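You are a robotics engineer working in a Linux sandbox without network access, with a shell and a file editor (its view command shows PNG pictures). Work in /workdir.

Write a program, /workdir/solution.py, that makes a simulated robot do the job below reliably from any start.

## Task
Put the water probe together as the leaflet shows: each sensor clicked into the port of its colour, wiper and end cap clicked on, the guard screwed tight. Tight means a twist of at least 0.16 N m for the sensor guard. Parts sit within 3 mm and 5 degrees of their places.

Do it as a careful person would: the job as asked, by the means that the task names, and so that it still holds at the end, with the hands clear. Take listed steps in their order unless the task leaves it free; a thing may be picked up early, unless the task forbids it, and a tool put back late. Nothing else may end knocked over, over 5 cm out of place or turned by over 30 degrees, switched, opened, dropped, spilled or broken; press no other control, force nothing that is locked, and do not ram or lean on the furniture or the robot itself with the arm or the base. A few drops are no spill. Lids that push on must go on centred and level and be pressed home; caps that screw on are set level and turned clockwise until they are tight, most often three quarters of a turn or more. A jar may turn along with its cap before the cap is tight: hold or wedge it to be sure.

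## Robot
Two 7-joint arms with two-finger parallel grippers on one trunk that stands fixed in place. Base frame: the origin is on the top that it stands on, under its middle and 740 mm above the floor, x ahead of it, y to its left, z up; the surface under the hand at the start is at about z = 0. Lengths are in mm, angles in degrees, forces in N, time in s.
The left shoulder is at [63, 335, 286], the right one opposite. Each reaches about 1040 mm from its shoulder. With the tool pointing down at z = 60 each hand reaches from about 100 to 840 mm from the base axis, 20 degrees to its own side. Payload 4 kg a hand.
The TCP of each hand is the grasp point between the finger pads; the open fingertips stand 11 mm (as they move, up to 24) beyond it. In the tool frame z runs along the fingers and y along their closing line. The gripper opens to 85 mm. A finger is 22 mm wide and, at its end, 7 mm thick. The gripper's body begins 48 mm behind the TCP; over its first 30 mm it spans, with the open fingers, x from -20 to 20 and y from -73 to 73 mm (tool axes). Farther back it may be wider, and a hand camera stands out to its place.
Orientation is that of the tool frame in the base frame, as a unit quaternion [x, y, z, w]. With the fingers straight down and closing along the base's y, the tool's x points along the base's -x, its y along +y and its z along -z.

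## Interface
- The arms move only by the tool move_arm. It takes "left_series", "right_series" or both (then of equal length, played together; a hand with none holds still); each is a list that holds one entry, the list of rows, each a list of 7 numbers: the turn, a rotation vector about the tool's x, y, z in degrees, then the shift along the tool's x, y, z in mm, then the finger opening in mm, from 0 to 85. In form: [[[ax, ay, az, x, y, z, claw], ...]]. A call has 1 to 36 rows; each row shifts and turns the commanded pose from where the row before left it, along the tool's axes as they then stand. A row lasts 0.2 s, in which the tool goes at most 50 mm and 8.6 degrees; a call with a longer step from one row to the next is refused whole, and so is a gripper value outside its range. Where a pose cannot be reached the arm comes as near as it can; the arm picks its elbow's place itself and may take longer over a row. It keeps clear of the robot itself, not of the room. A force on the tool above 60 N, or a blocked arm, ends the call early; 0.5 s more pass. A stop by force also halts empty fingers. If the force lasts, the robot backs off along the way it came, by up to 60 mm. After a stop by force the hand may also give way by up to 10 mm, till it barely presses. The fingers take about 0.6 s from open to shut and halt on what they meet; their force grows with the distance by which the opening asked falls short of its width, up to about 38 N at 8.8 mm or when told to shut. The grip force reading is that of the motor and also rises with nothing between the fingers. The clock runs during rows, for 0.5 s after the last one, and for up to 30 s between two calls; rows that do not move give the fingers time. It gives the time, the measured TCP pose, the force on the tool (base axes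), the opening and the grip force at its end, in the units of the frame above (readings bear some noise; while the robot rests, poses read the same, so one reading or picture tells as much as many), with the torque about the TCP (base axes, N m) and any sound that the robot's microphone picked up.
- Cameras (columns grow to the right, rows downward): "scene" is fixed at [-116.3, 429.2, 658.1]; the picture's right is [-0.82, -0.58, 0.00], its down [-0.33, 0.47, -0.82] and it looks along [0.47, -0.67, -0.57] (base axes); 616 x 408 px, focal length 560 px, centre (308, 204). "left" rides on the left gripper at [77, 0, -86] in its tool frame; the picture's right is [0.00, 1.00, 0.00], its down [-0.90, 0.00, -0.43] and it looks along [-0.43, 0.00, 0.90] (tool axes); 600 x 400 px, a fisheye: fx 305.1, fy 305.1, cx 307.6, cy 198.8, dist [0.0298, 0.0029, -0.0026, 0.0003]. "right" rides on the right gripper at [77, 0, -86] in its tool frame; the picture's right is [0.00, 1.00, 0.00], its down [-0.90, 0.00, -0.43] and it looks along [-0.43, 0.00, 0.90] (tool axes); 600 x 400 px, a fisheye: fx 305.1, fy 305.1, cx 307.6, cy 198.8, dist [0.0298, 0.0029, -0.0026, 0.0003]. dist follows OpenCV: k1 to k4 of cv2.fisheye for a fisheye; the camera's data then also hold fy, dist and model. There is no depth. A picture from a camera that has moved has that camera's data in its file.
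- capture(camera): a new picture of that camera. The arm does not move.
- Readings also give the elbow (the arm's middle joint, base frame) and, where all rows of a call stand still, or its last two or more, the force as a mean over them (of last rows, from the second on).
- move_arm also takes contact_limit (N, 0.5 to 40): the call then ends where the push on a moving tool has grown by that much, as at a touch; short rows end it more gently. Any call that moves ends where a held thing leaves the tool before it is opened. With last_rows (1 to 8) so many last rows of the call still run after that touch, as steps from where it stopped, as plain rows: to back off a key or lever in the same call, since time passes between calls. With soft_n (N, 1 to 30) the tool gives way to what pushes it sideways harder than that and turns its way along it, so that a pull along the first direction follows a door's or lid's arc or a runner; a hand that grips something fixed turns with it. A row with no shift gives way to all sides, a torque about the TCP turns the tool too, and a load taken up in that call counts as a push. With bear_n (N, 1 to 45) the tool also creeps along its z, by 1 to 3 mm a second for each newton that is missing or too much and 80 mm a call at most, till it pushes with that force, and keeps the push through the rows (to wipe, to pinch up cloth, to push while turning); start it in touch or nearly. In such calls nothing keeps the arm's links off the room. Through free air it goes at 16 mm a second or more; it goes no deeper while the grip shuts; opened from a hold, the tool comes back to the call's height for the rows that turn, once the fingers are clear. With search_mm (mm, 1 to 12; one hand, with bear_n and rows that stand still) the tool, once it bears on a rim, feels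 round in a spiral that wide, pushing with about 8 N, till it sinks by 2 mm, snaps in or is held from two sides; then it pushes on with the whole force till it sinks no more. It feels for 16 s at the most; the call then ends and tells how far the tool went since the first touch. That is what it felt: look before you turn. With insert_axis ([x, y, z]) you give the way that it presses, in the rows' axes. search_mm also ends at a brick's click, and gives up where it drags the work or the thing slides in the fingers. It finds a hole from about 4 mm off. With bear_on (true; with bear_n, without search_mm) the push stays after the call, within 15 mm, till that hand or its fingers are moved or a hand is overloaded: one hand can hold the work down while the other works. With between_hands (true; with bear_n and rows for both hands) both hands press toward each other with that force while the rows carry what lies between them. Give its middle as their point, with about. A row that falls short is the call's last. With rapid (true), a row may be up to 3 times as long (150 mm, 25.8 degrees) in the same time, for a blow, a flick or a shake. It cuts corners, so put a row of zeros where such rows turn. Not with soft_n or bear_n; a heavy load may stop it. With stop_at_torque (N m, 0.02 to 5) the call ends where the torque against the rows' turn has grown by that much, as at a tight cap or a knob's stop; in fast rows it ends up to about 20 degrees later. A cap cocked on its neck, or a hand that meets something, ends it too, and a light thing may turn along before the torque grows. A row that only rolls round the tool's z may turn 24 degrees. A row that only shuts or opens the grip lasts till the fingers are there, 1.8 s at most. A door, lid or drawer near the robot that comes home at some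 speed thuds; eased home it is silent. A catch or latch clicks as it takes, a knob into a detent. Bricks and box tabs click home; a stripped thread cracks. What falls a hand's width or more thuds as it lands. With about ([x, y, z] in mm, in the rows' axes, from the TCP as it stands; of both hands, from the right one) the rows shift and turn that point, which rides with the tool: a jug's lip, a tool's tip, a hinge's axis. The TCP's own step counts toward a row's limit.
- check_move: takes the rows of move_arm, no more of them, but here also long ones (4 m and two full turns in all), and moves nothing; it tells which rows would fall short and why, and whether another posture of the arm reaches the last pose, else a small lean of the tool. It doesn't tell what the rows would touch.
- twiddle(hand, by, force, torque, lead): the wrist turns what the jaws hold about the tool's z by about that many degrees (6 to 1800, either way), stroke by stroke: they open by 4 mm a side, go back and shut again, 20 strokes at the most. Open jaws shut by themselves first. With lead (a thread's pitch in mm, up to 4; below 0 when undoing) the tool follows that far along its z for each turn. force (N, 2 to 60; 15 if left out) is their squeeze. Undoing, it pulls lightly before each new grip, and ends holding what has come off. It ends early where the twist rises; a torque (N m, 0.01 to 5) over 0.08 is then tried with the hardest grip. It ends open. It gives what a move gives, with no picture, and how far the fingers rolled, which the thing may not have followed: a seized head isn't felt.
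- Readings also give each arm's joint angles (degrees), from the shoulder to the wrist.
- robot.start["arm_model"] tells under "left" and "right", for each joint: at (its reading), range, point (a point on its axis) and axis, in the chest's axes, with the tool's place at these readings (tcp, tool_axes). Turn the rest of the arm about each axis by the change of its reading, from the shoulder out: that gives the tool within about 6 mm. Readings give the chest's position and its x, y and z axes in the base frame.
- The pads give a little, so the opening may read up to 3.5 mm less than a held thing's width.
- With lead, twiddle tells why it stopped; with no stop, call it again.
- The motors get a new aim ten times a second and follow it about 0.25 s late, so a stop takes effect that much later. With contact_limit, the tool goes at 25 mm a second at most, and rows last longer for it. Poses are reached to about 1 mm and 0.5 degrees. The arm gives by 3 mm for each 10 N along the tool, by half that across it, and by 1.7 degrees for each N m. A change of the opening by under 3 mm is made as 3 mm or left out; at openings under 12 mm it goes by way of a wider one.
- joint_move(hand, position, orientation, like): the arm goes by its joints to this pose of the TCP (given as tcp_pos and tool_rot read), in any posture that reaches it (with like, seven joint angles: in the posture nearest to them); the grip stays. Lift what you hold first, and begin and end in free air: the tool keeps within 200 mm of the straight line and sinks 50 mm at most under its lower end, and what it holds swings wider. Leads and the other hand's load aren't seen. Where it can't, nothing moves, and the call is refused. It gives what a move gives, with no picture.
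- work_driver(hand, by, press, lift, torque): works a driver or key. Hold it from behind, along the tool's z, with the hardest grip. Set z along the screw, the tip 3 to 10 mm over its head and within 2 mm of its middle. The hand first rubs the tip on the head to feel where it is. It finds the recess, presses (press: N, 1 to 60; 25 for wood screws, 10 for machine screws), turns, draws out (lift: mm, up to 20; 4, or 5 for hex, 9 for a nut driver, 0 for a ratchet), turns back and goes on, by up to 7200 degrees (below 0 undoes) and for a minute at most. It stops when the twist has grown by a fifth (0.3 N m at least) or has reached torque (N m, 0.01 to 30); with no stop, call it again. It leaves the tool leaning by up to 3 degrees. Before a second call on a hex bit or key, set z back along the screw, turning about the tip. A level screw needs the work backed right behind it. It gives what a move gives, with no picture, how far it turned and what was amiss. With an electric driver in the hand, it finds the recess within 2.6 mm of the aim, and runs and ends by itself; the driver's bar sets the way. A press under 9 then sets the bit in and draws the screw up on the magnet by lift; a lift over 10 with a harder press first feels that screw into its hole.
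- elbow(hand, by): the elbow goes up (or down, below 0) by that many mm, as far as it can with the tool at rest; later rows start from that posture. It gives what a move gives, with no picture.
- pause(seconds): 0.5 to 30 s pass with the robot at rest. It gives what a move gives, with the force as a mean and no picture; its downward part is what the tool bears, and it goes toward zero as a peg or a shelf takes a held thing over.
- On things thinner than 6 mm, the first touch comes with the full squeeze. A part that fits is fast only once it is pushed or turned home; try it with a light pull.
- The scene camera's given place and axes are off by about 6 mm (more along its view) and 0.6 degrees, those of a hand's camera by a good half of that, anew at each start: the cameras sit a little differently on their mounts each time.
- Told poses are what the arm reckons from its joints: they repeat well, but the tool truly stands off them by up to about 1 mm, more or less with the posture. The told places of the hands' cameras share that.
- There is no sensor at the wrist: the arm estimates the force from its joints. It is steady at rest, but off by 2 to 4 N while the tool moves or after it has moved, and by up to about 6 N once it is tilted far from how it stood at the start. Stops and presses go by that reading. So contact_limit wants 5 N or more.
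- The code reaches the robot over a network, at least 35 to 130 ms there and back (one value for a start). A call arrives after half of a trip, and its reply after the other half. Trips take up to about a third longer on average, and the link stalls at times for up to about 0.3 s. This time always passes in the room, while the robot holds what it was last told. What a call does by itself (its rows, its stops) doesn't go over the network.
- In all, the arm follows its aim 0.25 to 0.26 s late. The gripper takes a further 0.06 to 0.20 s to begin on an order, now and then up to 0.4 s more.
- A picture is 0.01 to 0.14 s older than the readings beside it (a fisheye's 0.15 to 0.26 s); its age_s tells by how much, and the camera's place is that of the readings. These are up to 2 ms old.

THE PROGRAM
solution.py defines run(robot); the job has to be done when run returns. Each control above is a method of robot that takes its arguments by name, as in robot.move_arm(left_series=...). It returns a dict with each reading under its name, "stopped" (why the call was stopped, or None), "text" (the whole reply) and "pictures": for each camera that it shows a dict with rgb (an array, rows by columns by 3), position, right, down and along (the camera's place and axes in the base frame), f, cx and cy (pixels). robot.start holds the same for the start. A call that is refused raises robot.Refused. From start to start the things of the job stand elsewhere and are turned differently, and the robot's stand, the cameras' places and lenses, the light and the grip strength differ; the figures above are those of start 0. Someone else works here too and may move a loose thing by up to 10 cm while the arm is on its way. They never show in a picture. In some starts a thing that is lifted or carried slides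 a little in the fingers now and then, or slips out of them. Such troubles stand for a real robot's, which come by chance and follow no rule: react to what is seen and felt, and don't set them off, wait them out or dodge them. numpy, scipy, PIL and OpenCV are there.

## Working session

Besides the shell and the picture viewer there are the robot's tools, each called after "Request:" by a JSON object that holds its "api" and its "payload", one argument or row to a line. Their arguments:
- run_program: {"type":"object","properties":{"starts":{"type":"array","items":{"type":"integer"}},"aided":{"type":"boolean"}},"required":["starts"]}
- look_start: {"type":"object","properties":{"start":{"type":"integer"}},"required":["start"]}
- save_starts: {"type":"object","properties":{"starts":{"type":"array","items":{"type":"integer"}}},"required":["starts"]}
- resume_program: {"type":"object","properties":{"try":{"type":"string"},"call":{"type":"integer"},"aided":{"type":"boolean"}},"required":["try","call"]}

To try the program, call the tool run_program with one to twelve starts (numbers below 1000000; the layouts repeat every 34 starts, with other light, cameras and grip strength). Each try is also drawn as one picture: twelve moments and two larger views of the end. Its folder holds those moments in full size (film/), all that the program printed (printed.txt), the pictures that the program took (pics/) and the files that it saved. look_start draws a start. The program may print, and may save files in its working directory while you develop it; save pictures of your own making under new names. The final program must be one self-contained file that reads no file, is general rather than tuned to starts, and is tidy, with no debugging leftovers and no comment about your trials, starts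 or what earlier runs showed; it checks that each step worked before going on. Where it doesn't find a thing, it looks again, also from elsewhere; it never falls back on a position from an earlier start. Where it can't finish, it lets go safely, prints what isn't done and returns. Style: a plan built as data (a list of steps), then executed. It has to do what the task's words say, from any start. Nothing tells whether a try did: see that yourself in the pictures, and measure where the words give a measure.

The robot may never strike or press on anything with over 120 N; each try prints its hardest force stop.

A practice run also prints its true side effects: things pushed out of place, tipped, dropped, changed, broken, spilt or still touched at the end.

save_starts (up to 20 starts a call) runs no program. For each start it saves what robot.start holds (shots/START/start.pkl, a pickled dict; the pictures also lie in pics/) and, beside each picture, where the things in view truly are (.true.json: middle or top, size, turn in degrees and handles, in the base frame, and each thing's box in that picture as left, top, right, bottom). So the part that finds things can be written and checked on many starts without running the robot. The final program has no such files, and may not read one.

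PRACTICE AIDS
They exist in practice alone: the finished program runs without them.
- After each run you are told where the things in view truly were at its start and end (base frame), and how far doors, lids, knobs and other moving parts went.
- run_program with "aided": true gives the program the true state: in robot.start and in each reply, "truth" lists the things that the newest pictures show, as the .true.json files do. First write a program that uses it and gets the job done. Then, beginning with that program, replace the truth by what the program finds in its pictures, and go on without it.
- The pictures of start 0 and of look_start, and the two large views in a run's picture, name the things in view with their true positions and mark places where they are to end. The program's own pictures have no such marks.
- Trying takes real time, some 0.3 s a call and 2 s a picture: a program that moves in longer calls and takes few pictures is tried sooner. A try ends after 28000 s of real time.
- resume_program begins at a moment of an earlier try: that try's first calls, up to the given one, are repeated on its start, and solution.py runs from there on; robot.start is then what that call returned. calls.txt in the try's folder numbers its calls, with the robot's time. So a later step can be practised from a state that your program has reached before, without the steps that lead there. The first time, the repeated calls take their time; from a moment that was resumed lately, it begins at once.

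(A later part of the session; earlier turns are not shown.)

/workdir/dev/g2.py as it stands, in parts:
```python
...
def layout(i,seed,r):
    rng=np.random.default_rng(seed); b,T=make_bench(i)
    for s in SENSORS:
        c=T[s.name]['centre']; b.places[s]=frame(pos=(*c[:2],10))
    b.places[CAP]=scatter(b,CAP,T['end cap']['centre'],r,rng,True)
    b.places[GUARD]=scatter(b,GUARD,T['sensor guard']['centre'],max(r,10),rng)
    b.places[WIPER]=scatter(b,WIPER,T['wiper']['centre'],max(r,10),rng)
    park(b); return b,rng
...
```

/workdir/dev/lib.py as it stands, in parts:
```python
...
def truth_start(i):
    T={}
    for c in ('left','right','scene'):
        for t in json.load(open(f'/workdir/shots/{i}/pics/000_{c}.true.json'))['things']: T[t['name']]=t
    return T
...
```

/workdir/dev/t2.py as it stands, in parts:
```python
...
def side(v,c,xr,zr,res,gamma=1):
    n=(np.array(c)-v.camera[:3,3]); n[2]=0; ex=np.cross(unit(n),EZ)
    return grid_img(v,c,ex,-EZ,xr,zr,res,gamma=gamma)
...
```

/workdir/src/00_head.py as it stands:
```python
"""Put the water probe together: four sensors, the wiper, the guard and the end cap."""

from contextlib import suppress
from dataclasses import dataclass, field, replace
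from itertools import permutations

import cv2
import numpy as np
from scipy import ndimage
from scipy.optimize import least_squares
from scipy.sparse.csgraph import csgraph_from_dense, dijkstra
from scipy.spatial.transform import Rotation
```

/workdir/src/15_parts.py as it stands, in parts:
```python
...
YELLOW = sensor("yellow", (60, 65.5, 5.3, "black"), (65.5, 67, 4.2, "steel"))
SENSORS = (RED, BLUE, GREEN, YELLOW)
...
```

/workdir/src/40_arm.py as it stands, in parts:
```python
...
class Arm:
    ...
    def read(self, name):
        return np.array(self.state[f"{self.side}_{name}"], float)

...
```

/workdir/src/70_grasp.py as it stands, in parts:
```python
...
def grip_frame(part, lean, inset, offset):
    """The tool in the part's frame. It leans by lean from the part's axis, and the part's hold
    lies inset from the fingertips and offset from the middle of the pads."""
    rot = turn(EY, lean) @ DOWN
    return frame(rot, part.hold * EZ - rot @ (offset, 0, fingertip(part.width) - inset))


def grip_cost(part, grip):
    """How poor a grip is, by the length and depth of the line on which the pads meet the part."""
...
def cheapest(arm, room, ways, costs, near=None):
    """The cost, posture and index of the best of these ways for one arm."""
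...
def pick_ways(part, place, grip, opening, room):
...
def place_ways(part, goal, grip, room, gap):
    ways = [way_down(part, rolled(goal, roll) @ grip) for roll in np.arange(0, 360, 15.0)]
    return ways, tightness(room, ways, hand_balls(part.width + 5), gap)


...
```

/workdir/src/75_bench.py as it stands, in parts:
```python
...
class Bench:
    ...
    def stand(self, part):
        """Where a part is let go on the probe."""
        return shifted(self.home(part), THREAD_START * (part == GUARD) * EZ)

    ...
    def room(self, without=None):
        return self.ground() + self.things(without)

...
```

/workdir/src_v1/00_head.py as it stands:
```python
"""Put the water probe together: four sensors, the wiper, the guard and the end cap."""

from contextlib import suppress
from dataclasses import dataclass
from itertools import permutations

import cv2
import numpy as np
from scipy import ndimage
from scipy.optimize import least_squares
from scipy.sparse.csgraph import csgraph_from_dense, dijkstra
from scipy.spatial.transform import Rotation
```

```bash
cd /workdir; cat src/20_kinematics.py src/30_solids.py src/40_arm.py
```

```text
# ---------------------------------------------------------------- the robot's shape

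CAMERA = frame(np.array([[0, 1, 0], [-0.9026, 0, -0.4305], [-0.4305, 0, 0.9026]]).T, (77, 0, -86))
PAD_WIDTH = 22.0


def fingertip(opening):
    """How far the fingertips stand beyond the TCP."""
    return 24.0 - 57.0 + np.sqrt(57.0 ** 2 - ((opening - 12.0) / 2) ** 2)


def hand_balls(opening):
    """Balls (x, y, z, radius in the tool frame) that fill the hand, the fingers first."""
    h, t = opening / 2, fingertip(opening)
    finger = [(x, h + 3.5, t - z, 3.5) for x in (-7.5, 0, 7.5) for z in (3.5, 10, 17, 24, 31)]
    finger += [(x, h + y, t - 0.5, 0.5) for x in (-10.5, 10.5) for y in (0.5, 6.5)]
    finger += [(x, h + 8, t - z, 5) for x in (-4, 4) for z in (12, 20, 28)]
    outer = np.array([56 + opening / 8, -62 - opening / 4.5])
    for x in (-6, 6):
        finger += [(x, h + 9, t - 40, 9), (x, h + 23, t - 47, 11), (x, *outer, 13),
                   (x, *(outer + (h + 23, t - 47)) / 2, 13), (x, h / 2 + 11, t / 2 - 52, 13)]
    finger = np.array(finger)
    body = [(0, y, -67, 21) for y in (-24, -8, 8, 24)] + [(0, y, -90, 26) for y in (-20, 20)]
    body += [(0, 0, z, 43) for z in (-120, -150, -185, -220, -255)]
    body += [(-42, y, z, 19) for y in (-8, 8) for z in (-90, -108)]
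    body += [(84, 0, -95, 22), (55, 0, -112, 12)] + [(63, y, -151, 23) for y in (-27, 0, 27)]
    return np.vstack([finger, finger * (1, -1, 1, 1), body])


class Kinematics:
    """Forward and inverse kinematics of one arm, whose axes at zero are upright and level in turn."""

    def __init__(self, model, chest):
        self.limits = np.array(model["range"], float)
        self.points = np.array(model["point"], float) + chest
        self.axes = unit(model["axis"])
        self.tcp = np.array(model["tcp"], float) + chest
        self.tool = np.array(model["tool_axes"], float).T
        points, tools, axes = self.forward(-np.array([model["at"]], float))
        self.points, self.axes = points[0], np.round(axes[0])
        self.tcp, self.tool = tools[0, :3, 3], np.round(tools[0, :3, :3])
        self.signs = self.axes.sum(axis=1)
        self.shoulder = np.array([*self.points[0, :2], self.points[1, 2]])

    def forward(self, q):
        """Joint points, tool frames and joint axes for an array of postures."""
        rot = np.tile(np.eye(3), (len(q), 1, 1))
        shift = np.zeros((len(q), 3))
        points, axes = [], []
        for i in range(7):
            points.append(rot @ self.points[i] + shift)
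            axes.append(rot @ self.axes[i])
            rot = rot @ turn(self.axes[i], q[:, i])
            shift = points[-1] - rot @ self.points[i]
        tools = np.tile(np.eye(4), (len(q), 1, 1))
        tools[:, :3, :3], tools[:, :3, 3] = rot @ self.tool, rot @ self.tcp + shift
        return np.stack(points, 1), tools, np.stack(axes, 1)

    def inverse(self, tool, twists):
        """Postures for a tool frame: four for each angle of joint 3, NaN where there is none."""
        p, rot = self.points, tool[:3, :3]
        upper, fore = p[3, 2] - p[1, 2], p[5, 2] - p[3, 2]
        out, back = p[2, 1] - p[0, 1], p[5, 1] - p[2, 1]
        w = tool[:3, 3] - rot[:, 2] * (self.tcp[2] - p[5, 2]) - self.shoulder
        t3 = np.radians(twists * self.signs[2])
        a, b = 2 * upper * fore, 2 * out * fore * np.sin(t3)
        c = w @ w - upper ** 2 - fore ** 2 - out ** 2 - back ** 2 - 2 * out * back * np.cos(t3)
        result = []
        with np.errstate(invalid="ignore"):
            t4 = np.arctan2(b, a) + np.arccos(c / np.hypot(a, b))
            vx = fore * np.sin(t4) * np.cos(t3) - back * np.sin(t3)
            vy = fore * np.sin(t4) * np.sin(t3) + back * np.cos(t3) + out
            vz = upper + fore * np.cos(t4)
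            for side in (1, -1):
                ux = side * np.sqrt(w[0] ** 2 + w[1] ** 2 - vy ** 2)
                t1 = np.arctan2(w[1], w[0]) - np.arctan2(vy, ux)
                t2 = np.arctan2(ux, w[2]) - np.arctan2(vx, vz)
                arm = np.degrees([t1, t2, t3, t4])
                m = turn(EZ, arm[0]) @ turn(EY, arm[1]) @ turn(EZ, arm[2]) @ turn(EY, arm[3])
                m = m.transpose(0, 2, 1) @ rot @ self.tool.T
                for flip in (1, -1):
                    wrist = np.degrees([np.arctan2(flip * m[:, 1, 2], flip * m[:, 0, 2]),
                                        flip * np.arccos(np.clip(m[:, 2, 2], -1, 1)),
                                        np.arctan2(flip * m[:, 2, 1], -flip * m[:, 2, 0])])
                    result.append(wrap(np.vstack([arm, wrist]).T * self.signs))
        return np.vstack(result)

    def margin(self, q):
        """Degrees left to the nearest joint limit (the elbow's count three times, as it sets the reach)."""
        left = np.minimum(q - self.limits[:, 0], self.limits[:, 1] - q) * (1, 1, 1, 3, 1, 1, 1)
        return np.nan_to_num(left.min(axis=-1), nan=-99)

    def wrist(self, q):
        """The angle of the last joint, counted about the tool's z."""
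        return q[..., 6] * (self.axes[6] @ self.tool[:, 2])

    def link_balls(self, points):
        """Balls along the upper arm and the forearm, for an array of joint points."""
        share = np.linspace(0, 1, 8)[None, 1:, None]
        upper = points[:, 1:2] + share * (points[:, 3:4] - points[:, 1:2])
        fore = points[:, 3:4] + share * (points[:, 5:6] - points[:, 3:4])
        return np.concatenate([upper, fore], 1), np.array([52.0] * 5 + [58, 64, 56, 52, 48, 46, 46, 48, 52])


# ---------------------------------------------------------------- what the arms keep clear of


class Solids:
    """Boxes and cylinders, each given by the frame of its middle and its half sizes."""

    def __init__(self, boxes=(), cylinders=(), colours=()):
        self.boxes, self.cylinders, self.colours = list(boxes), list(cylinders), list(colours)

    def __add__(self, other):
        return Solids(self.boxes + other.boxes, self.cylinders + other.cylinders, self.colours + other.colours)

    def moved(self, motion):
        boxes, cylinders = ([(motion @ t, half) for t, half in group] for group in (self.boxes, self.cylinders))
        return Solids(boxes, cylinders, self.colours)

    def add_box(self, base, low, high):
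        low, high = np.array(low, float), np.array(high, float)
        self.boxes.append((base @ frame(pos=(low + high) / 2), (high - low) / 2))

    def add_rod(self, a, b, radius, colour=None):
        a, b = np.array(a, float), np.array(b, float)
        self.colours.append(colour)
        self.cylinders.append((axis_frame((a + b) / 2, b - a), (radius, np.linalg.norm(b - a) / 2)))

    def gap(self, centres, radii):
        """The least distance to any solid for each set of balls [sets, balls, 3]; below 0 inside."""
        flat = centres.reshape(-1, 3).T.astype(np.float32)
        least = np.full(flat.shape[1], 1e4, np.float32)
        for t, half in self.boxes + self.cylinders:
            rot = t[:3, :3].T.astype(np.float32)
            local = np.abs(rot @ flat - (rot @ t[:3, 3].astype(np.float32))[:, None])
            if len(half) == 2:
                local = np.array([np.sqrt(local[0] ** 2 + local[1] ** 2), local[2]])
            local -= np.array(half, np.float32)[:, None]
            outside = np.sqrt((np.maximum(local, 0) ** 2).sum(axis=0))
            np.minimum(least, outside + np.minimum(local.max(axis=0), 0), out=least)
        return (least.reshape(centres.shape[:-1]) - radii).min(axis=-1)

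    def gap_at(self, tools, balls):
        """The least distance of balls that ride with the tool, for each tool frame."""
        tools = np.asarray(tools)
        centres = balls[:, :3] @ tools[:, :3, :3].transpose(0, 2, 1) + tools[:, None, :3, 3]
        return self.gap(centres, balls[:, 3])

    def hit(self, origin, rays):
        """For each ray, the distance to the first solid and that solid's index (cylinders first; -1 for none)."""
        nearest, index = np.full(rays.shape[:-1], np.inf), np.full(rays.shape[:-1], -1)
        for i, (t, half) in enumerate(self.cylinders + self.boxes):
            start, along = (origin - t[:3, 3]) @ t[:3, :3], rays @ t[:3, :3] + 1e-9
            flat, size = (slice(2, 3), half[1]) if len(half) == 2 else (slice(0, 3), half)
            middle, reach = -start[flat] / along[..., flat], np.abs(size / along[..., flat])
            enter, leave = (middle - reach).max(axis=-1), (middle + reach).min(axis=-1)
            if len(half) == 2:
                square = (along[..., :2] ** 2).sum(axis=-1)
                middle = -(along[..., :2] @ start[:2]) / square
                chord = middle ** 2 - (start[:2] @ start[:2] - half[0] ** 2) / square
                reach = np.sign(chord) * np.sqrt(np.abs(chord))
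                enter, leave = np.maximum(enter, middle - reach), np.minimum(leave, middle + reach)
            first = (enter < leave) & (enter > 0) & (enter < nearest)
            nearest[first], index[first] = enter[first], i
        return nearest, index


def trunk():
    """The camera mast between the arms, with a wall behind it so that no arm wraps round it."""
    solids = Solids()
    solids.add_rod((0, 0, 0), (0, 0, 95), 55)
    solids.add_box(frame(), (-115, -35, 75), (90, 35, 110))
    solids.add_rod((0, 0, 90), (-215, 0, 900), 26)
    solids.add_box(frame(turn(EY, -15), (0, 0, 90)), (-700, -10, 0), (0, 10, 900))
    solids.add_box(frame(), (-290, -110, 780), (-60, 110, 1050))
    return solids


# ---------------------------------------------------------------- moving an arm


SEARCHES = ((24, 20, 1), (24, 45, 1), (24, 75, 1), (24, 60, 2), (12, 20, 1), (12, 45, 1), (12, 75, 2), (12, 110, 3))


class Setback(Exception):
    """A step did not work out and may be tried again."""


class Arm:
    """One arm: its readings, its moves and the planning of its postures and paths."""

    TWISTS = np.arange(-168.0, 169.0, 8.0)

    def __init__(self, robot, side, state):
        self.robot, self.side, self.state = robot, side, state
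        self.kin = Kinematics(robot.start["arm_model"][side], np.array(robot.start["chest position"]))
        self.opening = float(np.clip(self.read("gripper_width"), 0, 85))
        self.other = None
        self.rest = self.posture
        self.part = None        # what the fingers hold
        self.held = None        # its frame in the tool's
        self.mount = np.eye(4)  # how the camera sits off its told place
        self.calibrated = False

    def read(self, name):
        return np.array(self.state[f"{self.side}_{name}"], float)

    @property
    def tool(self):
        return frame(Rotation.from_quat(self.read("tool_rot")).as_matrix(), self.read("tcp_pos"))

    @property
    def posture(self):
        return self.read("joint angles")

    def call(self, control, **arguments):
        try:
            reply = getattr(self.robot, control)(**arguments)
        except self.robot.Refused as refusal:
            raise Setback(f"{control} was refused: {refusal}") from None
        self.state.update(reply)
        self.state["clicked"] |= "snap" in str(reply.get("heard"))
        trace(self, control, arguments, reply)  # DEV
        if "blocked" in str(reply.get("stopped")):
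            raise Setback(f"the {self.side} arm was blocked")
        return reply

    def capture(self):
        view = View(self.call("capture", camera=self.side)["pictures"][self.side], self)
        trace_view(view)  # DEV
        return view

    def rows_to(self, goal, step):
        """Rows for a straight move to a tool frame, at step mm a row."""
        start = self.tool
        spin = Rotation.from_matrix(start[:3, :3].T @ goal[:3, :3]).as_rotvec(degrees=True)
        shift = goal[:3, 3] - start[:3, 3]
        count = int(np.clip(np.ceil(max(np.linalg.norm(shift) / step, np.linalg.norm(spin) / 5)), 1, 34))
        return [[*spin / count, *between(start, goal, i / count)[:3, :3].T @ shift / count, self.opening]
                for i in range(count)]

    def play(self, rows, **options):
        rows = [[float(value) for value in row] for row in rows]
        return self.call("move_arm", **{f"{self.side}_series": [rows]}, **options)

    def still(self, count):
        return [[0, 0, 0, 0, 0, 0, self.opening]] * count

    def slide(self, goal, step=20.0, **options):
        return self.play(self.rows_to(goal, step), **options)

    def rise(self, height, step=12.0):
        return self.slide(shifted(self.tool, height * EZ), step)

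    def feel(self, goal, step):
        """Go straight to a tool frame, unless something is touched first. Tells whether that happened."""
        return bool(self.slide(goal, step, contact_limit=6)["stopped"])

    def settle(self, goal):
        """Go to a tool frame through free air, and take out what error is left."""
        for _ in range(3):
            self.feel(goal, 4)
            if np.linalg.norm((goal - self.tool)[:2, 3]) < 0.5:
                break

    def roll(self, degrees, step, **options):
        """Turn the hand about its own axis, at step degrees a row."""
        count = int(abs(degrees) / step) + 1
        return self.play([[0, 0, degrees / count, 0, 0, 0, self.opening]] * count, **options)

    def set_opening(self, opening):
        self.opening = float(opening)
        return self.play(self.still(2))

    def check_hold(self):
        part = self.part
        if not part or abs(self.read("gripper_width") - part.width) > 4:
            self.part = None
            raise Setback("the part is not in the fingers")

    def aligned(self, goal):
        """The tool frame, turned the least, that brings the held part's foot and axis to those of goal."""
        rot = swing((self.tool @ self.held)[:3, 2], goal[:3, 2]) @ self.tool[:3, :3]
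        return frame(rot, goal[:3, 3] - rot @ self.held[:3, 3])

    def above(self, goal):
        """How far the held part's foot is above that of goal."""
        return (self.tool @ self.held)[2, 3] - goal[2, 3]

    def solids(self, posture):
        """The trunk and this arm in a posture, as an obstacle for the other arm."""
        points, tool = (values[0] for values in self.kin.forward(posture[None])[:2])
        solids = trunk() + self.column()
        for a, b, radius in ((points[1], points[3], 62), (points[3], points[5], 56), (points[5], tool[:3, 3], 50)):
            solids.add_rod(a - 50 * unit(b - a), b + 50 * unit(b - a), radius)
        solids.add_box(tool, (-56, -78, -175), (105, 78, 25))
        return solids

    def column(self):
        solids = Solids()
        foot = self.kin.shoulder * (1, 1, 0)
        solids.add_rod(foot, foot + 200 * EZ, 52)
        solids.add_rod(foot + 200 * EZ, self.kin.shoulder + 50 * EZ, 68)
        return solids

    def link_gap(self, q, room, others):
        """Clearance of the links from the room, and of the whole arm from the robot itself."""
        points, tools, _ = self.kin.forward(q)
        centres, radii = self.kin.link_balls(points)
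        gap = np.minimum((room + others).gap(centres, radii), self.column().gap(centres[:, 7:], radii[7:]))
        hand = np.array([(0, -35, -40, 55), (0, 35, -40, 55), (0, 0, -100, 60), (70, 0, -100, 35),
                         (55, 0, -150, 50), (0, 0, -170, 45), (0, 0, -240, 45)], float)
        gap = np.minimum(gap, (others + self.column()).gap_at(tools, hand))
        held = hand[:, :3] @ tools[:, :3, :3].transpose(0, 2, 1) + tools[:, None, :3, 3]
        apart = np.linalg.norm(held[:, :, None] - centres[:, None, :5], axis=-1) - hand[:, 3:] - radii[:5]
        return np.minimum(gap, apart.min(axis=(1, 2)))

    def best_posture(self, tools, room, near=None):
        """The cost and the posture at the first of these tool frames from which all are reached."""
        q = np.array([self.kin.inverse(tool, self.TWISTS) for tool in tools])
        margin = self.kin.margin(q).min(axis=0)
        sweep = np.nan_to_num(np.abs(q - q[0]), nan=999).max(axis=(0, 2))
        usable = (margin > 5) & (sweep < 70)
        if not usable.any():
            return np.inf, None
        q, margin, sweep = q[:, usable], margin[usable], sweep[usable]
        gap = self.link_gap(q.reshape(-1, 7), room, self.other.solids(self.other.rest)).reshape(len(tools), -1).min(axis=0)
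        elbow = self.kin.forward(q[-1])[0][:, 3, 2]
        travel = np.abs(q[0] - (self.posture if near is None else near))
        cost = (np.maximum(30 - margin, 0) + np.maximum(60 - gap, 0) / 2 + np.maximum(560 - elbow, 0) / 12
                + np.maximum(22 - np.abs(q[:, :, 5]).min(axis=0), 0) / 2 + np.maximum(35 - q[:, :, 3].min(axis=0), 0)
                + sweep / 8 + travel.max(axis=1) / 14 + travel.sum(axis=1) / 60
                + np.abs(self.kin.wrist(q[-1]) + 25) / 8)
        cost[gap < 15] = np.inf
        best = np.argmin(cost)
        return cost[best], q[0, best]

    def clearance(self, q, room):
        """The least gap of the arm, the hand and its load, and the tool's place, for each posture."""
        tools = self.kin.forward(q)[1]
        balls = hand_balls(np.clip(self.read("gripper_width"), 0, 85))
        if self.part:
            balls = np.vstack([balls, self.part.balls(self.held)])
        links = self.link_gap(q, room, self.other.solids(self.other.posture))
        return np.minimum(room.gap_at(tools, balls), links), tools[:, :3, 3]

    def path_cost(self, a, b, room, spare):
        """The cost of the straight way between two postures; infinite where it comes too near anything."""
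        span = np.abs(b - a).max()
        q = a + np.linspace(0, 1, int(span / 2.5) + 2)[:, None] * (b - a)
        gap, tcp = self.clearance(q, room)
        if (gap < spare(q)).any():
            return np.inf
        way = np.linalg.norm(np.diff(tcp, axis=0), axis=1)
        return span / 2 + (way * self.height_cost(tcp[1:, 2])).sum()

    def height_cost(self, z):
        """The cost of a millimetre of way: a load is carried low."""
        return (1 + np.maximum(z - 180, 0) / (60 if self.part else 400)) / 5

    def waypoints(self, ends, spread, thinning, random):
        """Postures over the straight way between two others, behind its ends, and scattered about it."""
        first, last = tools = self.kin.forward(ends)[1]
        wishes = [(shifted(tool, -back * tool[:3, 2]), end) for tool, end in zip(tools, ends) for back in (25, 60)]
        for share in (0, 0.2, 0.4, 0.6, 0.8, 1):
            middle = ends[0] + share * (ends[1] - ends[0])
            turned = self.kin.forward(middle[None])[1][0]
            for rise in (15, 40, 80, 140):
                straight = shifted(between(first, last, share), rise * EZ)
                wishes += [(straight, middle)] + [(frame(turned[:3, :3], straight[:3, 3]), middle)] * (0 < share < 1)
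        found = []
        for tool, like in wishes:
            q = self.kin.inverse(tool, self.TWISTS)
            away = np.where(self.kin.margin(q) > 5, np.abs(q - like).sum(axis=1), np.inf)
            found += [q[np.argmin(away)]] if away.min() < np.inf else []
        count = 900 * thinning
        scattered = ends[0] + random.uniform(-0.1, 1.1, (count, 1)).clip(0, 1) * (ends[1] - ends[0])
        scattered += random.normal(0, spread, (count, 7)) * random.uniform(0.2, 1, (count, 1))
        scattered = scattered[self.kin.margin(scattered) > 6]
        tcp = self.kin.forward(scattered)[1][:, :3, 3]
        detour = np.linalg.norm(tcp[:, None] - tools[:, :3, 3], axis=-1).sum(axis=1)
        return np.vstack([*found, scattered[np.argsort(detour)[:350 * thinning ** 2:thinning]]])

    def plan_path(self, goal, room):
        """Postures from the present one to goal with free straight ways between them.
        The search grows wider, and in the end makes do with a narrower gap."""
        ends = np.array([self.posture, goal])
        end_gaps = self.clearance(ends, room)[0]
        random = np.random.default_rng(0)
        for gap, spread, thinning in SEARCHES:
            def spare(q):
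                return np.minimum((end_gaps - 2 + np.abs(q[:, None] - ends).max(axis=2) * gap / 40).min(axis=1), gap)

            direct = self.path_cost(*ends, room, spare)
            if direct < 150:
                return [goal]
            nodes = self.waypoints(ends, spread, thinning, random)
            nodes = np.vstack([ends, nodes[self.clearance(nodes, room)[0] > spare(nodes) + gap / 6]])
            cost, path = self.search(nodes, room, spare)
            if min(cost, direct) < np.inf:
                return path if cost < direct else [goal]
        raise Setback(f"the {self.side} arm finds no free way")

    def search(self, nodes, room, spare):
        """The cheapest way from the first node to the second; ways are checked only as they are needed."""
        tcp = self.kin.forward(nodes)[1][:, :3, 3]
        span = np.abs(nodes[:, None] - nodes).max(axis=2)
        costs = span / 2 + np.linalg.norm(tcp[:, None] - tcp, axis=2) * self.height_cost((tcp[:, None, 2] + tcp[:, 2]) / 2)
        costs = 1.25 * costs + 8
        near = np.argsort(np.argsort(costs, axis=1), axis=1) < 14
        costs[~(near | near.T)] = np.inf
        checked = set()
        while len(checked) < 350:
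            totals, before = dijkstra(csgraph_from_dense(costs, null_value=np.inf), indices=1, return_predecessors=True)
            if totals[0] == np.inf:
                break
            way = [0]
            while way[-1] != 1:
                way.append(before[way[-1]])
            fresh = [(i, j) for i, j in zip(way, way[1:]) if (i, j) not in checked]
            if not fresh:
                return self.straighten(list(nodes[way]), room, spare)
            for i, j in fresh:
                checked |= {(i, j), (j, i)}
                costs[i, j] = costs[j, i] = self.path_cost(nodes[i], nodes[j], room, spare) + 8
        return np.inf, None

    def straighten(self, path, room, spare):
        """The cost and the postures of the cheapest way that leaves out postures of a path."""
        best = [(0.0, [])]
        for j in range(1, len(path)):
            best.append(min(((best[i][0] + self.path_cost(path[i], path[j], room, spare) + 8, best[i][1] + [path[j]])
                             for i in range(j)), key=lambda way: way[0]))
        return best[-1]

    def step_to(self, posture, halvings=3):
        """A joint move. One that is refused is made in halves, and the shortest as a straight move."""
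        tool = self.kin.forward(posture[None])[1][0]
        try:
            reply = self.call("joint_move", hand=self.side, position=tool[:3, 3].tolist(), like=posture.tolist(),
                              orientation=Rotation.from_matrix(tool[:3, :3]).as_quat().tolist())
        except Setback:
            note("REFUSED", halvings, posture)  # DEV
            if halvings:
                self.step_to((self.posture + posture) / 2, halvings - 1)
                self.step_to(posture, halvings - 1)
                return
            if np.abs(posture - self.posture).max() > 12:
                raise
            reply = self.slide(tool, 10)
        if reply["stopped"]:
            raise Setback(f"the {self.side} arm was stopped: {reply['stopped']}")

    def travel(self, goal, room):
        """Go to a posture through free air, in short joint moves."""
        if goal is None:
            raise Setback(f"the {self.side} arm does not reach there")
        start = self.posture
        for via in self.plan_path(goal, room):
            count = int(np.abs(via - start).max() / 60) + 1
            for i in range(1, count + 1):
                self.step_to(start + (via - start) * i / count)
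            start = via

    def withdraw(self, room):
        """Draw the empty hand back the way that leaves it most room: upwards, or more along its fingers."""
        tool, balls = self.tool, hand_balls(np.clip(self.read("gripper_width"), 0, 85))
        shifts = [55 * unit(up * EZ - (1 - up) * tool[:3, 2]) for up in (1, 0.75, 0.5, 0.25, 0)]
        gaps = np.array([room.gap_at([shifted(tool, share * shift) for share in np.linspace(0, 1, 9)], balls)
                         for shift in shifts])
        scores = np.minimum(gaps, 30).sum(axis=1) + 50 * np.minimum(gaps.min(axis=1), 1) - np.arange(len(shifts))
        self.slide(shifted(tool, shifts[np.argmax(scores)]), 12)
```

```bash
cd /workdir; cat dev/bench0.py dev/g2.py; cat dev/sum.sh; cat dev/trace.py; ls runs | tail -20
```

```text
exec(open('/workdir/dev/lib.py').read())
import os,re,time
def log(*a): 
    if VERBOSE: print(*a)
VERBOSE=False
def note_fit(kind,part,before,after,support,shape,views):
    FITS.append((kind,part,after,support))
FITS=[]
class FR:
    class Refused(Exception): pass
    def __init__(s,i): s.start=start_of(i)
PORTS=dict(red=(1,-1),blue=(1,1),green=(-1,-1),yellow=(-1,1))
def make_bench(i,parked=True):
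    b=Bench(FR(i)); T=truth_start(i); p=np.array(T['probe body']['centre'])*(1,1,0)
    b.site=b.board=frame(pos=p+(15,0,0)); b.probe=frame(pos=p+PROBE_TOP*EZ)
    b.ports.update({c:np.array([*o,0])*PORT_RADIUS/2**.5 for c,o in PORTS.items()})
    return b,T
def set_posture(arm,q):
    t=arm.kin.forward(q[None])[1][0]
    arm.state[arm.side+'_joint angles']=q; arm.state[arm.side+'_tcp_pos']=t[:3,3]; arm.state[arm.side+'_tool_rot']=Rotation.from_matrix(t[:3,:3]).as_quat()
def tname(part): return 'sensor guard' if part is GUARD else part.name
# choose_grip on displaced layouts
exec(open('dev/bench0.py').read())
def note(*a):
    global COST
    if a[0]=='grip cost': COST=a[1]
def lying(b,part,c,head):
    a=turn(EZ,head)@EX; return part.resting(axis_frame(np.array([*c[:2],30.])-part.length/2*a,a),b.ground())
def free(b,part,pl,gap=0.5):
    B=part.balls(pl); S=b.things(part)+b.robot_base()
    return S.gap(B[None,:,:3],B[:,3])[0]>gap
def scatter(b,part,c,r,rng,stand=False):
    while True:
        d=rng.uniform(0,r)*(turn(EZ,rng.uniform(0,360))@EX)
        pl=part.resting(frame(pos=np.array(c)+d),b.ground()) if stand else lying(b,part,np.array(c)+d,rng.uniform(0,360))
        if free(b,part,pl): return pl
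def park(b):
    for arm in b.arms:
        arm.travel=lambda q,room,arm=arm: set_posture(arm,q)
        b.park(arm)
def layout(i,seed,r):
    rng=np.random.default_rng(seed); b,T=make_bench(i)
    for s in SENSORS:
        c=T[s.name]['centre']; b.places[s]=frame(pos=(*c[:2],10))
    b.places[CAP]=scatter(b,CAP,T['end cap']['centre'],r,rng,True)
    b.places[GUARD]=scatter(b,GUARD,T['sensor guard']['centre'],max(r,10),rng)
    b.places[WIPER]=scatter(b,WIPER,T['wiper']['centre'],max(r,10),rng)
    park(b); return b,rng
def solve(b,part):
    out=''
    for _ in range(5):
        g=choose_grip(b,part,b.places[part],b.stand(part))
        if g: return out+f'{g.arm.side[0]}{g.cost:.0f}'+('' if g.part.hold==part.hold else f'h{g.part.hold}')+('n' if g.opening-g.part.width<10 else '')
        try: ACT.clear(); make_way(b,part); out+=ACT[0]+'>'
        except Setback as e: return out+f'FAIL({e})'
    return out+'FAIL'
ACT=[]
def pick_up(b,g): ACT.append('mv'+g.part.name[:3])
def set_down(*a): pass
def let_go(*a): pass
def drag(b,part):
    arm,q,way=plan_drag(b,part); d=(way[-1]-way[1])[:3,3]; pl=b.places[part]; ACT.append('drag')
    if not upright(pl): ax=pl[:3,2]; al=ax*(ax@d); d=al+(d-al)*0.4
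    b.places[part]=part.resting(shifted(pl,d),b.ground())
Bench.locate=lambda b,p:b.places[p]
if __name__=='__main__':
  mode=sys.argv[1]
  for seed in range(int(sys.argv[2]),int(sys.argv[3])):
    b,rng=layout(seed%34,seed,100 if mode=='far' else 5); out=[]; t0=time.process_time()
    for part in PARTS:
        if mode=='drop':
            if part not in SENSORS: break
            b.places[part]=scatter(b,part,b.probe[:3,3]+(0,60,0),130,rng)
        d=desc(part,b.places[part]); r=solve(b,part) if mode=='drop' or part not in SENSORS or seed%3==0 else ''
        out.append(part.name[:3]+' '+r+(f'[{d.split("foot")[0]}{d.split("head")[1]}]' if 'FAIL' in r else ''))
        del b.places[part]; b.fitted.append(part)
    print(mode,seed,b.probe[:2,3],f'{time.process_time()-t0:.0f}s',*out,flush=True)
#!/bin/bash
# brief per-run digest
for r in "$@"; do echo "== $r"; grep -h -E "lowered|SLID|stands|searched|SETBACK|moving aside|drag|TRUE.*twiddled|held thing left|REFUSED" $r/log.txt | grep -v -E "lowered \(0, 0\) (-?[0-3]\.|[5-7]\..*, 1[23][0-9].0\])" | cut -c3-150 | sed 's/foot off//; s/\[cpu.*//'; done
import time, pickle, os
from PIL import Image
np.set_printoptions(precision=1, suppress=True, linewidth=200)
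KNOWN = ('taken','mean','time_s','chest','stopped','text','pictures','truth','tcp_pos','tool_rot','_force','wrist_torque','gripper_width','joint angles','elbow','joints allow','arm_model')
NCALL = [0]
def trace(arm, control, arguments, reply):
    NCALL[0] += 1
    if control in ('capture','check_move'): return
    extra = {k: v for k, v in reply.items() if not any(n in k for n in KNOWN)}
    opts = {k: v for k, v in arguments.items() if k not in ('hand','position','orientation','like','left_series','right_series')}
    dq = '' if 'like' not in arguments else 'dq %.0f' % np.abs(arm.posture - arguments['like']).max()
    log(f"  #{NCALL[0]} {reply['time_s']:.0f}s {arm.side[0]} {control[:5]} {opts or ''} p{arm.read('tcp_pos')} z{np.round(arm.tool[:3,2],2).tolist()} F{arm.read('force')} w{arm.read('gripper_width')} g{arm.read('grip_force')} q{arm.posture.round().astype(int)} {dq} {reply['stopped'] or ''} {extra or ''}")
def tr(r, *names):
    return [(t['name'][:8], t['centre'], t['yaw'], t['tilt']) for t in r.get('truth', []) if any(n in t['name'] for n in names)]

def log(*a):
    with open('log.txt', 'a') as f: print(*a, file=f)

NVIEW=[0]; LAST={'truth':{}}
def note(*a):
    log('>>',*[round(float(x),2) if isinstance(x,(float,np.floating)) else x for x in a],f'[cpu {time.process_time():.0f}]')
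def trace_view(view):
    NVIEW[0]+=1; view.number=NVIEW[0]; arm=view.arm
    p=dict(view.picture); p['rgb']=cv2.imencode('.png',p['rgb'])[1]
    pickle.dump((p,arm.state.get('truth'),{k:v for k,v in arm.state.items() if k not in ('pictures','truth','arm_model','text')},arm.side,arm.mount if arm.calibrated else None),open(f'v{NVIEW[0]:03d}.pkl','wb'))
    for t in arm.state.get('truth') or []: LAST['truth'][t['name']]=t
    log(f'  view {NVIEW[0]} (call {NCALL[0]})')
def true_of(arm,part):
    T=[t for t in arm.state.get('truth') or [] if (part.name if part else 'probe body') in t['name']]
    return f"TRUE {T[0]['centre']} tilt {T[0]['tilt']} yaw {T[0]['yaw']}" if T else ''
NFIT=[0]
def note_fit(kind,part,before,after,support,shape,views):
    c=carry(after,part.length/2*EZ) if part else after[:3,3]; a=after[:3,2]
    T=LAST['truth'].get([n for n in LAST['truth'] if (part.name if part else 'probe body') in n][0]) if any((part.name if part else 'probe body') in n for n in LAST['truth']) else None
    err=f"err {c-T['centre']-(0,0,0 if part else 37.5)} T{T['tilt']}/{T['yaw']:.0f}" if T else ''
    NFIT[0]+=1
    with open('fits.pkl','ab') as f: pickle.dump((NFIT[0],kind,part.name if part else None,before,after,support,[getattr(v,'number',0) for v in views],(shape.cylinders,shape.colours)),f)
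    log(f">> fit{NFIT[0]} {kind} {part.name if part else ''} s={support:.2f} c{c} tilt {np.degrees(np.arccos(np.clip(a[2],-1,1))):.1f} head {np.degrees(np.arctan2(*((a[1],a[0]) if part else (after[1,0],after[0,0])))):.1f} foot moved {after[:3,3]-before[:3,3]} {err} v{[getattr(v,'number',0) for v in views]}")
032_start16
032_start17
032_start2
032_start25
032_start4
032_start7
032_start8
033_start2
034_start18
034_start20
034_start21
034_start22
034_start23
034_start26
034_start28
034_start30
034_start31
034_start33
034_start36
034_start44
```

```bash
cd /workdir; grep -E "^>>" runs/034_start36/log.txt | grep -v "fit[0-9]" | cut -c1-200 | head -60; grep -E "^>>" runs/032_start2/log.txt | grep -E "grip" | cut -c1-200; cat dev/lib.py | head -40
```

```text
>> STEP find the probe and its parts [cpu 1]
>> board [237.2 185.5   0. ] 0.87 [cpu 1]
>> calibration 1 [-0.1  1.  -3.2] [216.  182.7  83.2] 0.31 [-132.    57.7  127.7   -6.3] [cpu 2]
>> calibration 2 [ 0.4 -2.4 -7.7] [220.2 179.8  83.2] 0.26 [-131.8   62.5  138.4   -5.5] [cpu 3]
>> calibration 3 [ 1.  -2.7 -9.2] [220.3 180.   83.2] 0.21 [-131.6   63.8  129.5   -2.8] [cpu 4]
>> calibration 4 [ 0.8 -2.4 -9.7] [220.3 179.9  83.1] 0.3 [-132.9   61.   127.1   -0.6] [cpu 4]
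>> calibration 5 [ 1.6 -2.3 -9.7] [220.3 180.   83.1] 0.29 [-131.1   57.5  132.7   -6.8] [cpu 5]
>> calibration 1 [-0.1  0.1 -0.6] [220.4 182.5  83.1] 0.09 [-130.5   57.1  127.1   -3.8] [cpu 7]
>> calibration 2 [ 0.6  2.  -2.1] [221.3 180.4  83.1] 0.12 [-129.9   56.3  123.5   -0.9] [cpu 7]
>> calibration 3 [ 0.7  2.  -2.6] [221.3 180.4  83.1] 0.12 [-129.9   56.   123.2   -0.9] [cpu 8]
>> calibration 4 [ 1.1  1.7 -2.9] [221.2 180.3  83.1] 0.1 [-131.3   56.7  122.8   -0.8] [cpu 9]
>> calibration 5 [ 1.2  1.4 -2.7] [221.1 180.3  83.1] 0.16 [-131.9   62.5  144.5   -6.6] [cpu 9]
>> board [236. 181.   0.] 0.0 0.97 [cpu 12]
>> STEP click in the red sensor [cpu 63]
>> grip cost 46.03 [cpu 68]
>> grip right 50 25.8 lean 12.0 -0.21 [-0.  0. 14.] [cpu 68]
>> lowered (0, 0) 1.4 foot off [0.3 0.6] TRUE [235.0, 167.0, 105.0] tilt 0 yaw -91.0 [cpu 70]
>> touched 1.71 [cpu 70]
>> pressed True 45 0.21 TRUE [235.0, 167.0, 104.0] tilt 0 yaw -91.0 [cpu 70]
>> STEP click in the blue sensor [cpu 70]
>> grip cost 75.92 [cpu 77]
>> grip left 50 25.8 lean 36.0 -0.59 [ 0.  0. 18.] [cpu 77]
>> lowered (0, 0) 0.96 foot off [-0.5 -0.2] TRUE [235.0, 193.0, 102.0] tilt 1 yaw -35.0 [cpu 79]
>> touched 1.31 [cpu 79]
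>> pressed True 45 0.31 TRUE [236.0, 192.0, 101.0] tilt 0 yaw -32.0 [cpu 79]
>> STEP click in the green sensor [cpu 79]
>> grip cost 84.62 [cpu 87]
>> grip left 50 25.8 lean 36.0 -0.59 [-4. -0. 14.] [cpu 87]
>> lowered (0, 0) 11.68 foot off [0.1 1. ] TRUE [208.0, 166.0, 117.0] tilt 0 yaw 105.0 [cpu 89]
>> lowered (2, 0) 0.79 foot off [-0.3 -0.2] TRUE [210.0, 167.0, 106.0] tilt 1 yaw 105.0 [cpu 89]
>> touched 1.31 [cpu 90]
>> pressed True 45 -0.39 TRUE [210.0, 166.0, 105.0] tilt 1 yaw 104.0 [cpu 90]
>> STEP click in the yellow sensor [cpu 90]
>> grip cost inf [cpu 133]
>> grip cost 113.75 [cpu 144]
>> grip cost 75.62 [cpu 147]
>> grip cost 130.34 [cpu 157]
>> moving aside wiper [236.  499.2   3.8] [0.  1.  0.1] [cpu 157]
>> grip left 77 35.6 lean 100.0 -0.98 [ 4.   0.  19.8] [cpu 157]
>> SLID [0.3 3.  5.9] 4.71 [cpu 159]
>> lowered (0, 0) -0.16 foot off [0.8 0.2] TRUE [239.0, 541.0, 10.0] tilt 88 yaw -5.0 [cpu 159]
>> grip cost inf [cpu 195]
>> SETBACK there is no way to grip the yellow sensor [cpu 195]
>> STEP click in the yellow sensor [cpu 195]
>> grip cost inf [cpu 256]
>> SETBACK there is no way to grip the yellow sensor [cpu 256]
>> STEP click in the yellow sensor [cpu 256]
>> grip cost inf [cpu 317]
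>> SETBACK there is no way to grip the yellow sensor [cpu 317]
>> STEP click in the yellow sensor [cpu 317]
>> grip cost inf [cpu 377]
>> SETBACK there is no way to grip the yellow sensor [cpu 377]
>> STEP click in the yellow sensor [cpu 377]
>> grip cost inf [cpu 435]
>> SETBACK there is no way to grip the yellow sensor [cpu 435]
>> STEP click in the yellow sensor [cpu 435]
>> grip cost inf [cpu 497]
>> SETBACK there is no way to grip the yellow sensor [cpu 497]
>> grip cost 29.71 [cpu 55]
>> grip right 50 25.8 lean 24.0 -0.41 [ 7. -0. 14.] [cpu 55]
>> grip cost 72.19 [cpu 63]
>> grip left 50 25.8 lean 36.0 -0.59 [-0.  0. 18.] [cpu 63]
>> grip cost 71.43 [cpu 70]
>> grip left 50 25.8 lean 36.0 -0.59 [-4.  0. 14.] [cpu 70]
>> grip cost 102.99 [cpu 80]
>> grip right 50 25.8 lean 12.0 -0.21 [-7.  0. 18.] [cpu 80]
>> grip cost 115.49 [cpu 91]
>> grip right 77 35.6 lean 90.0 -1.0 [ 7.  -0.  17.8] [cpu 91]
>> grip cost 72.25 [cpu 100]
>> grip right 85 82 lean 70.0 -0.94 [-0.   0.  13.2] [cpu 100]
>> grip cost 107.85 [cpu 126]
>> grip right 10 82 lean 60.0 -0.87 [ 0.   0.  13.2] [cpu 126]
>> grip cost 106.03 [cpu 151]
>> grip right 10 82 lean 60.0 -0.87 [ 0.   0.  13.2] [cpu 151]
>> grip cost 106.38 [cpu 177]
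>> grip right 10 82 lean 60.0 -0.87 [-0.   0.  13.2] [cpu 177]
>> grip cost 106.14 [cpu 207]
>> grip right 10 82 lean 60.0 -0.87 [-0.   0.  13.2] [cpu 207]
>> grip cost 106.66 [cpu 234]
>> grip right 10 82 lean 60.0 -0.87 [ 0.  -0.  13.2] [cpu 234]
import sys,pickle,json,glob
for f in ['src/00_head.py','dev/trace.py']+sorted(glob.glob('/workdir/src/[1-9]*.py')):
    f=f if f.startswith('/') else '/workdir/'+f
    exec(compile(open(f).read(),f,'exec'))
class FakeArm:
    def __init__(s): s.mount=np.eye(4); s.calibrated=False
def grid_img(view,o,ex,ey,xr,yr,res,grid=10,gamma=1):
    xs=np.arange(xr[0],xr[1],res);ys=np.arange(yr[0],yr[1],res)
    X=np.array(o)+xs[None,:,None]*np.array(ex)+ys[:,None,None]*np.array(ey)
    uv=view.project(X).astype(np.float32)
    im=cv2.remap(view.picture['rgb'],uv[...,0],uv[...,1],cv2.INTER_CUBIC)
    im=(255*(im/255.)**gamma).astype(np.uint8)
    if grid:
        for g in range(int(np.ceil(xr[0]/grid))*grid,int(xr[1]),grid):
            c=int(round((g-xr[0])/res)); im[::4,c]=(0,255,255) if g else (255,0,0); cv2.putText(im,str(g),(c+1,10),0,.33,(255,0,255))
        for g in range(int(np.ceil(yr[0]/grid))*grid,int(yr[1]),grid):
            c=int(round((g-yr[0])/res)); im[c,::4]=(0,255,255) if g else (255,0,0); cv2.putText(im,str(g),(1,c-1),0,.33,(255,0,255))
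    return im
def save(f,ims,cols=None):
    cols=cols or len(ims); h=max(i.shape[0] for i in ims)
    rows=[np.hstack([np.pad(i,((0,max(j.shape[0] for j in ims[k:k+cols])-i.shape[0]),(0,3),(0,0))) for i in ims[k:k+cols]]) for k in range(0,len(ims),cols)]
    w=max(r.shape[1] for r in rows)
    cv2.imwrite(f,np.vstack([np.pad(r,((0,3),(0,w-r.shape[1]),(0,0))) for r in rows])[...,::-1].astype(np.uint8))
class FakeArm:
    def __init__(s,w=85,mount=None): s.mount=np.eye(4) if mount is None else mount; s.calibrated=mount is not None; s.w=w
    def read(s,n): return s.w
def start_of(i): return pickle.load(open(f'/workdir/shots/{i}/start.pkl','rb'))
def truth_start(i):
    T={}
    for c in ('left','right','scene'):
        for t in json.load(open(f'/workdir/shots/{i}/pics/000_{c}.true.json'))['things']: T[t['name']]=t
    return T
def overlay(v,shape,blocks=None,crop=True,scale=3,size=150):
    im=np.clip(v.rgb**.7*190,0,255).astype(np.uint8)
    im=cv2.resize(im,None,fx=scale,fy=scale,interpolation=cv2.INTER_CUBIC)
    P,px,n,c=outline(v,shape,blocks or Solids())
    for p in px: cv2.circle(im,tuple(np.rint((p+.5)*scale-.5).astype(int).tolist()),1,(255,0,255),-1)
    if crop and len(px):
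        m=(px.min(0)+px.max(0))/2*scale; h=max(np.ptp(px,axis=0).max()*scale/2+25,100)
        M=np.array([[size/h,0,size-m[0]*size/h],[0,size/h,size-m[1]*size/h]])
```

```bash
cd /workdir; cat > dev/y1.py <<'E'
import sys; sys.argv=['x']
src=open('dev/g2.py').read().split("if __name__")[0]; exec(src)
b,rng=layout(2,2,5)
T=truth_start(2)
print({k:v['centre'] for k,v in T.items()})
for p in SENSORS[:3]: del b.places[p]; b.fitted.append(p)
part=YELLOW; place=b.places[part]; goal=b.stand(part); room=b.room(part)
for hold in (50,36):
  pt=replace(part,holds=(hold,))
  for lean in (0,-12,12,-24,24,-36,36,-48,48,-60,60,-72,-84):
    out=[]
    for inset,offset in ((4,0),(6,0),(10,0),(6,-7),(6,7)):
        g=grip_frame(pt,lean,inset,offset); 
        if not np.isfinite(grip_cost(pt,g)): out.append('x'); continue
        pk=pick_ways(pt,place,g,pt.width+14,room); pl=place_ways(pt,goal,g,room,2.0)
        s=f'[{np.isfinite(pk[1]).sum()}/{np.isfinite(pl[1]).sum()}'
        for arm in b.arms:
            s+=f' {arm.side[0]}{cheapest(arm,room,*pk)[0]:.0f}+{cheapest(arm,room,*pl)[0]:.0f}'
        out.append(s+']')
    print(hold,lean,*out,flush=True)
E
OMP_NUM_THREADS=1 python dev/y1.py
```

```text
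{'blue sensor': [162.0, 330.0, 40.0], 'red sensor': [162.0, 240.0, 43.0], 'yellow sensor': [162.0, 285.0, 44.0], 'green sensor': [162.0, 375.0, 44.0], 'wiper': [235.0, 317.0, 16.0], 'sensor guard': [175.0, 60.0, 37.0], 'end cap': [273.0, 40.0, 17.0], 'water probe leaflet': [440.0, 271.0, 143.0], 'probe body': [222.0, 180.0, 46.0], 'grey work board': [237.0, 180.0, 11.0]}
50 0 [36/0 linf+inf rinf+inf] [36/0 linf+inf rinf+inf] [36/0 linf+inf rinf+inf] [36/3 linf+75 rinf+35] [36/3 linf+45 rinf+34]
50 -12 [34/0 linf+inf rinf+inf] [33/0 linf+inf rinf+inf] [33/0 linf+inf rinf+inf] [33/5 linf+inf r50+109] [35/3 linf+28 rinf+41]
50 12 [36/0 linf+inf rinf+inf] [36/0 linf+inf rinf+inf] [36/0 linf+inf rinf+inf] [36/3 linf+55 rinf+30] [36/5 linf+inf rinf+54]
50 -24 [31/0 l44+inf r43+inf] [31/0 l45+inf r43+inf] [31/0 l48+inf r44+inf] [31/5 l39+inf r40+inf] [31/0 l51+inf r47+inf]
50 24 [36/0 linf+inf rinf+inf] [36/0 linf+inf rinf+inf] [36/0 linf+inf rinf+inf] [36/0 linf+inf rinf+inf] [36/5 linf+inf rinf+inf]
50 -36 [31/0 l25+inf r43+inf] [31/0 l26+inf r44+inf] [31/0 l28+inf r46+inf] [31/5 l24+inf r46+inf] [31/0 l24+inf r43+inf]
50 36 [31/0 l54+inf r56+inf] [31/0 l55+inf r57+inf] [31/0 l56+inf r58+inf] [31/0 l57+inf r52+inf] [31/5 l52+inf r56+inf]
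50 -48 [23/1 linf+inf rinf+inf] [23/0 linf+inf rinf+inf] [23/0 linf+inf rinf+inf] [22/5 linf+inf rinf+inf] [23/0 linf+inf rinf+inf]
50 48 [23/1 linf+inf rinf+inf] [23/0 linf+inf rinf+inf] [23/0 linf+inf rinf+inf] [23/0 linf+inf rinf+inf] [22/5 linf+inf rinf+inf]
50 -60 [19/3 linf+inf rinf+inf] [19/1 linf+inf rinf+inf] [18/0 linf+inf rinf+inf] [18/5 linf+inf rinf+inf] [21/0 linf+inf rinf+inf]
50 60 [20/3 linf+inf rinf+inf] [20/1 linf+inf rinf+inf] [20/0 linf+inf rinf+inf] [21/0 linf+inf rinf+inf] [20/5 linf+inf rinf+inf]
50 -72 [0/5 linf+inf rinf+inf] [0/3 linf+inf rinf+inf] [0/0 linf+inf rinf+inf] [0/5 linf+inf rinf+inf] [0/3 linf+inf rinf+inf]
50 -84 [0/5 linf+inf rinf+inf] [0/5 linf+inf rinf+inf] [0/0 linf+inf rinf+inf] [0/3 linf+inf rinf+inf] [0/5 linf+inf rinf+inf]
36 0 [36/0 linf+inf rinf+inf] [36/0 linf+inf rinf+inf] [36/0 linf+inf rinf+inf] [36/1 linf+inf rinf+48] [36/1 linf+58 rinf+43]
36 -12 [32/0 linf+inf r52+inf] [32/0 linf+inf r52+inf] [31/0 linf+inf r52+inf] [31/3 linf+inf r48+inf] [32/0 linf+inf rinf+inf]
36 12 [36/0 linf+inf rinf+inf] [36/0 linf+inf rinf+inf] [36/0 linf+inf rinf+inf] [36/0 linf+inf rinf+inf] [36/3 linf+inf rinf+58]
36 -24 [31/0 l46+inf r43+inf] [31/0 l47+inf r44+inf] [31/0 l49+inf r45+inf] [31/5 l41+inf r41+inf] [31/0 l57+inf r47+inf]
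36 24 [36/0 linf+inf rinf+inf] [36/0 linf+inf rinf+inf] [36/0 linf+inf rinf+inf] [36/0 linf+inf rinf+inf] [33/5 linf+inf rinf+inf]
36 -36 [31/0 l27+inf r51+inf] [31/0 l28+inf r52+inf] [31/0 l30+inf r54+inf] [28/5 l28+inf r57+inf] [31/0 l31+inf r50+inf]
36 36 [31/0 l54+inf r58+inf] [31/0 l54+inf r59+inf] [31/0 l56+inf r60+inf] [31/0 l58+inf r60+inf] [28/5 l54+inf r61+inf]
36 -48 [23/1 linf+inf rinf+inf] [23/0 linf+inf rinf+inf] [22/0 linf+inf rinf+inf] [21/5 linf+inf rinf+inf] [23/0 linf+inf rinf+inf]
36 48 [23/1 linf+inf rinf+inf] [23/0 linf+inf rinf+inf] [22/0 linf+inf rinf+inf] [23/0 linf+inf rinf+inf] [21/5 linf+inf rinf+inf]
36 -60 [14/3 linf+inf rinf+inf] [14/1 linf+inf rinf+inf] [14/0 linf+inf rinf+inf] [0/5 linf+inf rinf+inf] [18/0 linf+inf rinf+inf]
36 60 [20/3 linf+inf rinf+inf] [20/1 linf+inf rinf+inf] [20/0 linf+inf rinf+inf] [20/0 linf+inf rinf+inf] [20/5 linf+inf rinf+inf]
36 -72 [0/5 linf+inf rinf+inf] [0/3 linf+inf rinf+inf] [0/0 linf+inf rinf+inf] [0/5 linf+inf rinf+inf] [0/0 linf+inf rinf+inf]
36 -84 [0/3 linf+inf rinf+inf] [0/3 linf+inf rinf+inf] [0/0 linf+inf rinf+inf] [0/2 linf+inf rinf+inf] [0/3 linf+inf rinf+inf]
```

```bash
cd /workdir; ls runs/034_start36 | grep -v "^v" ; ls runs/034_start36/film
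```

```text
calls.txt
film
film.png
fits.pkl
log.txt
pics
printed.txt
solution.py
00_0s.png
01_23s.png
02_59s.png
03_85s.png
04_140s.png
05_196s.png
06_256s.png
07_364s.png
08_493s.png
09_664s.png
10_944s.png
11_1023s.png
```

```bash
cd /workdir; ls; ls start0/pics; ls *.png dev/*.png 2>/dev/null | head -40
```

```text
dev
pics
runs
shots
solution.py
src
src_v1
start0
tab.py
000_left.json
000_left.png
000_right.json
000_right.png
000_scene.json
000_scene.png
```

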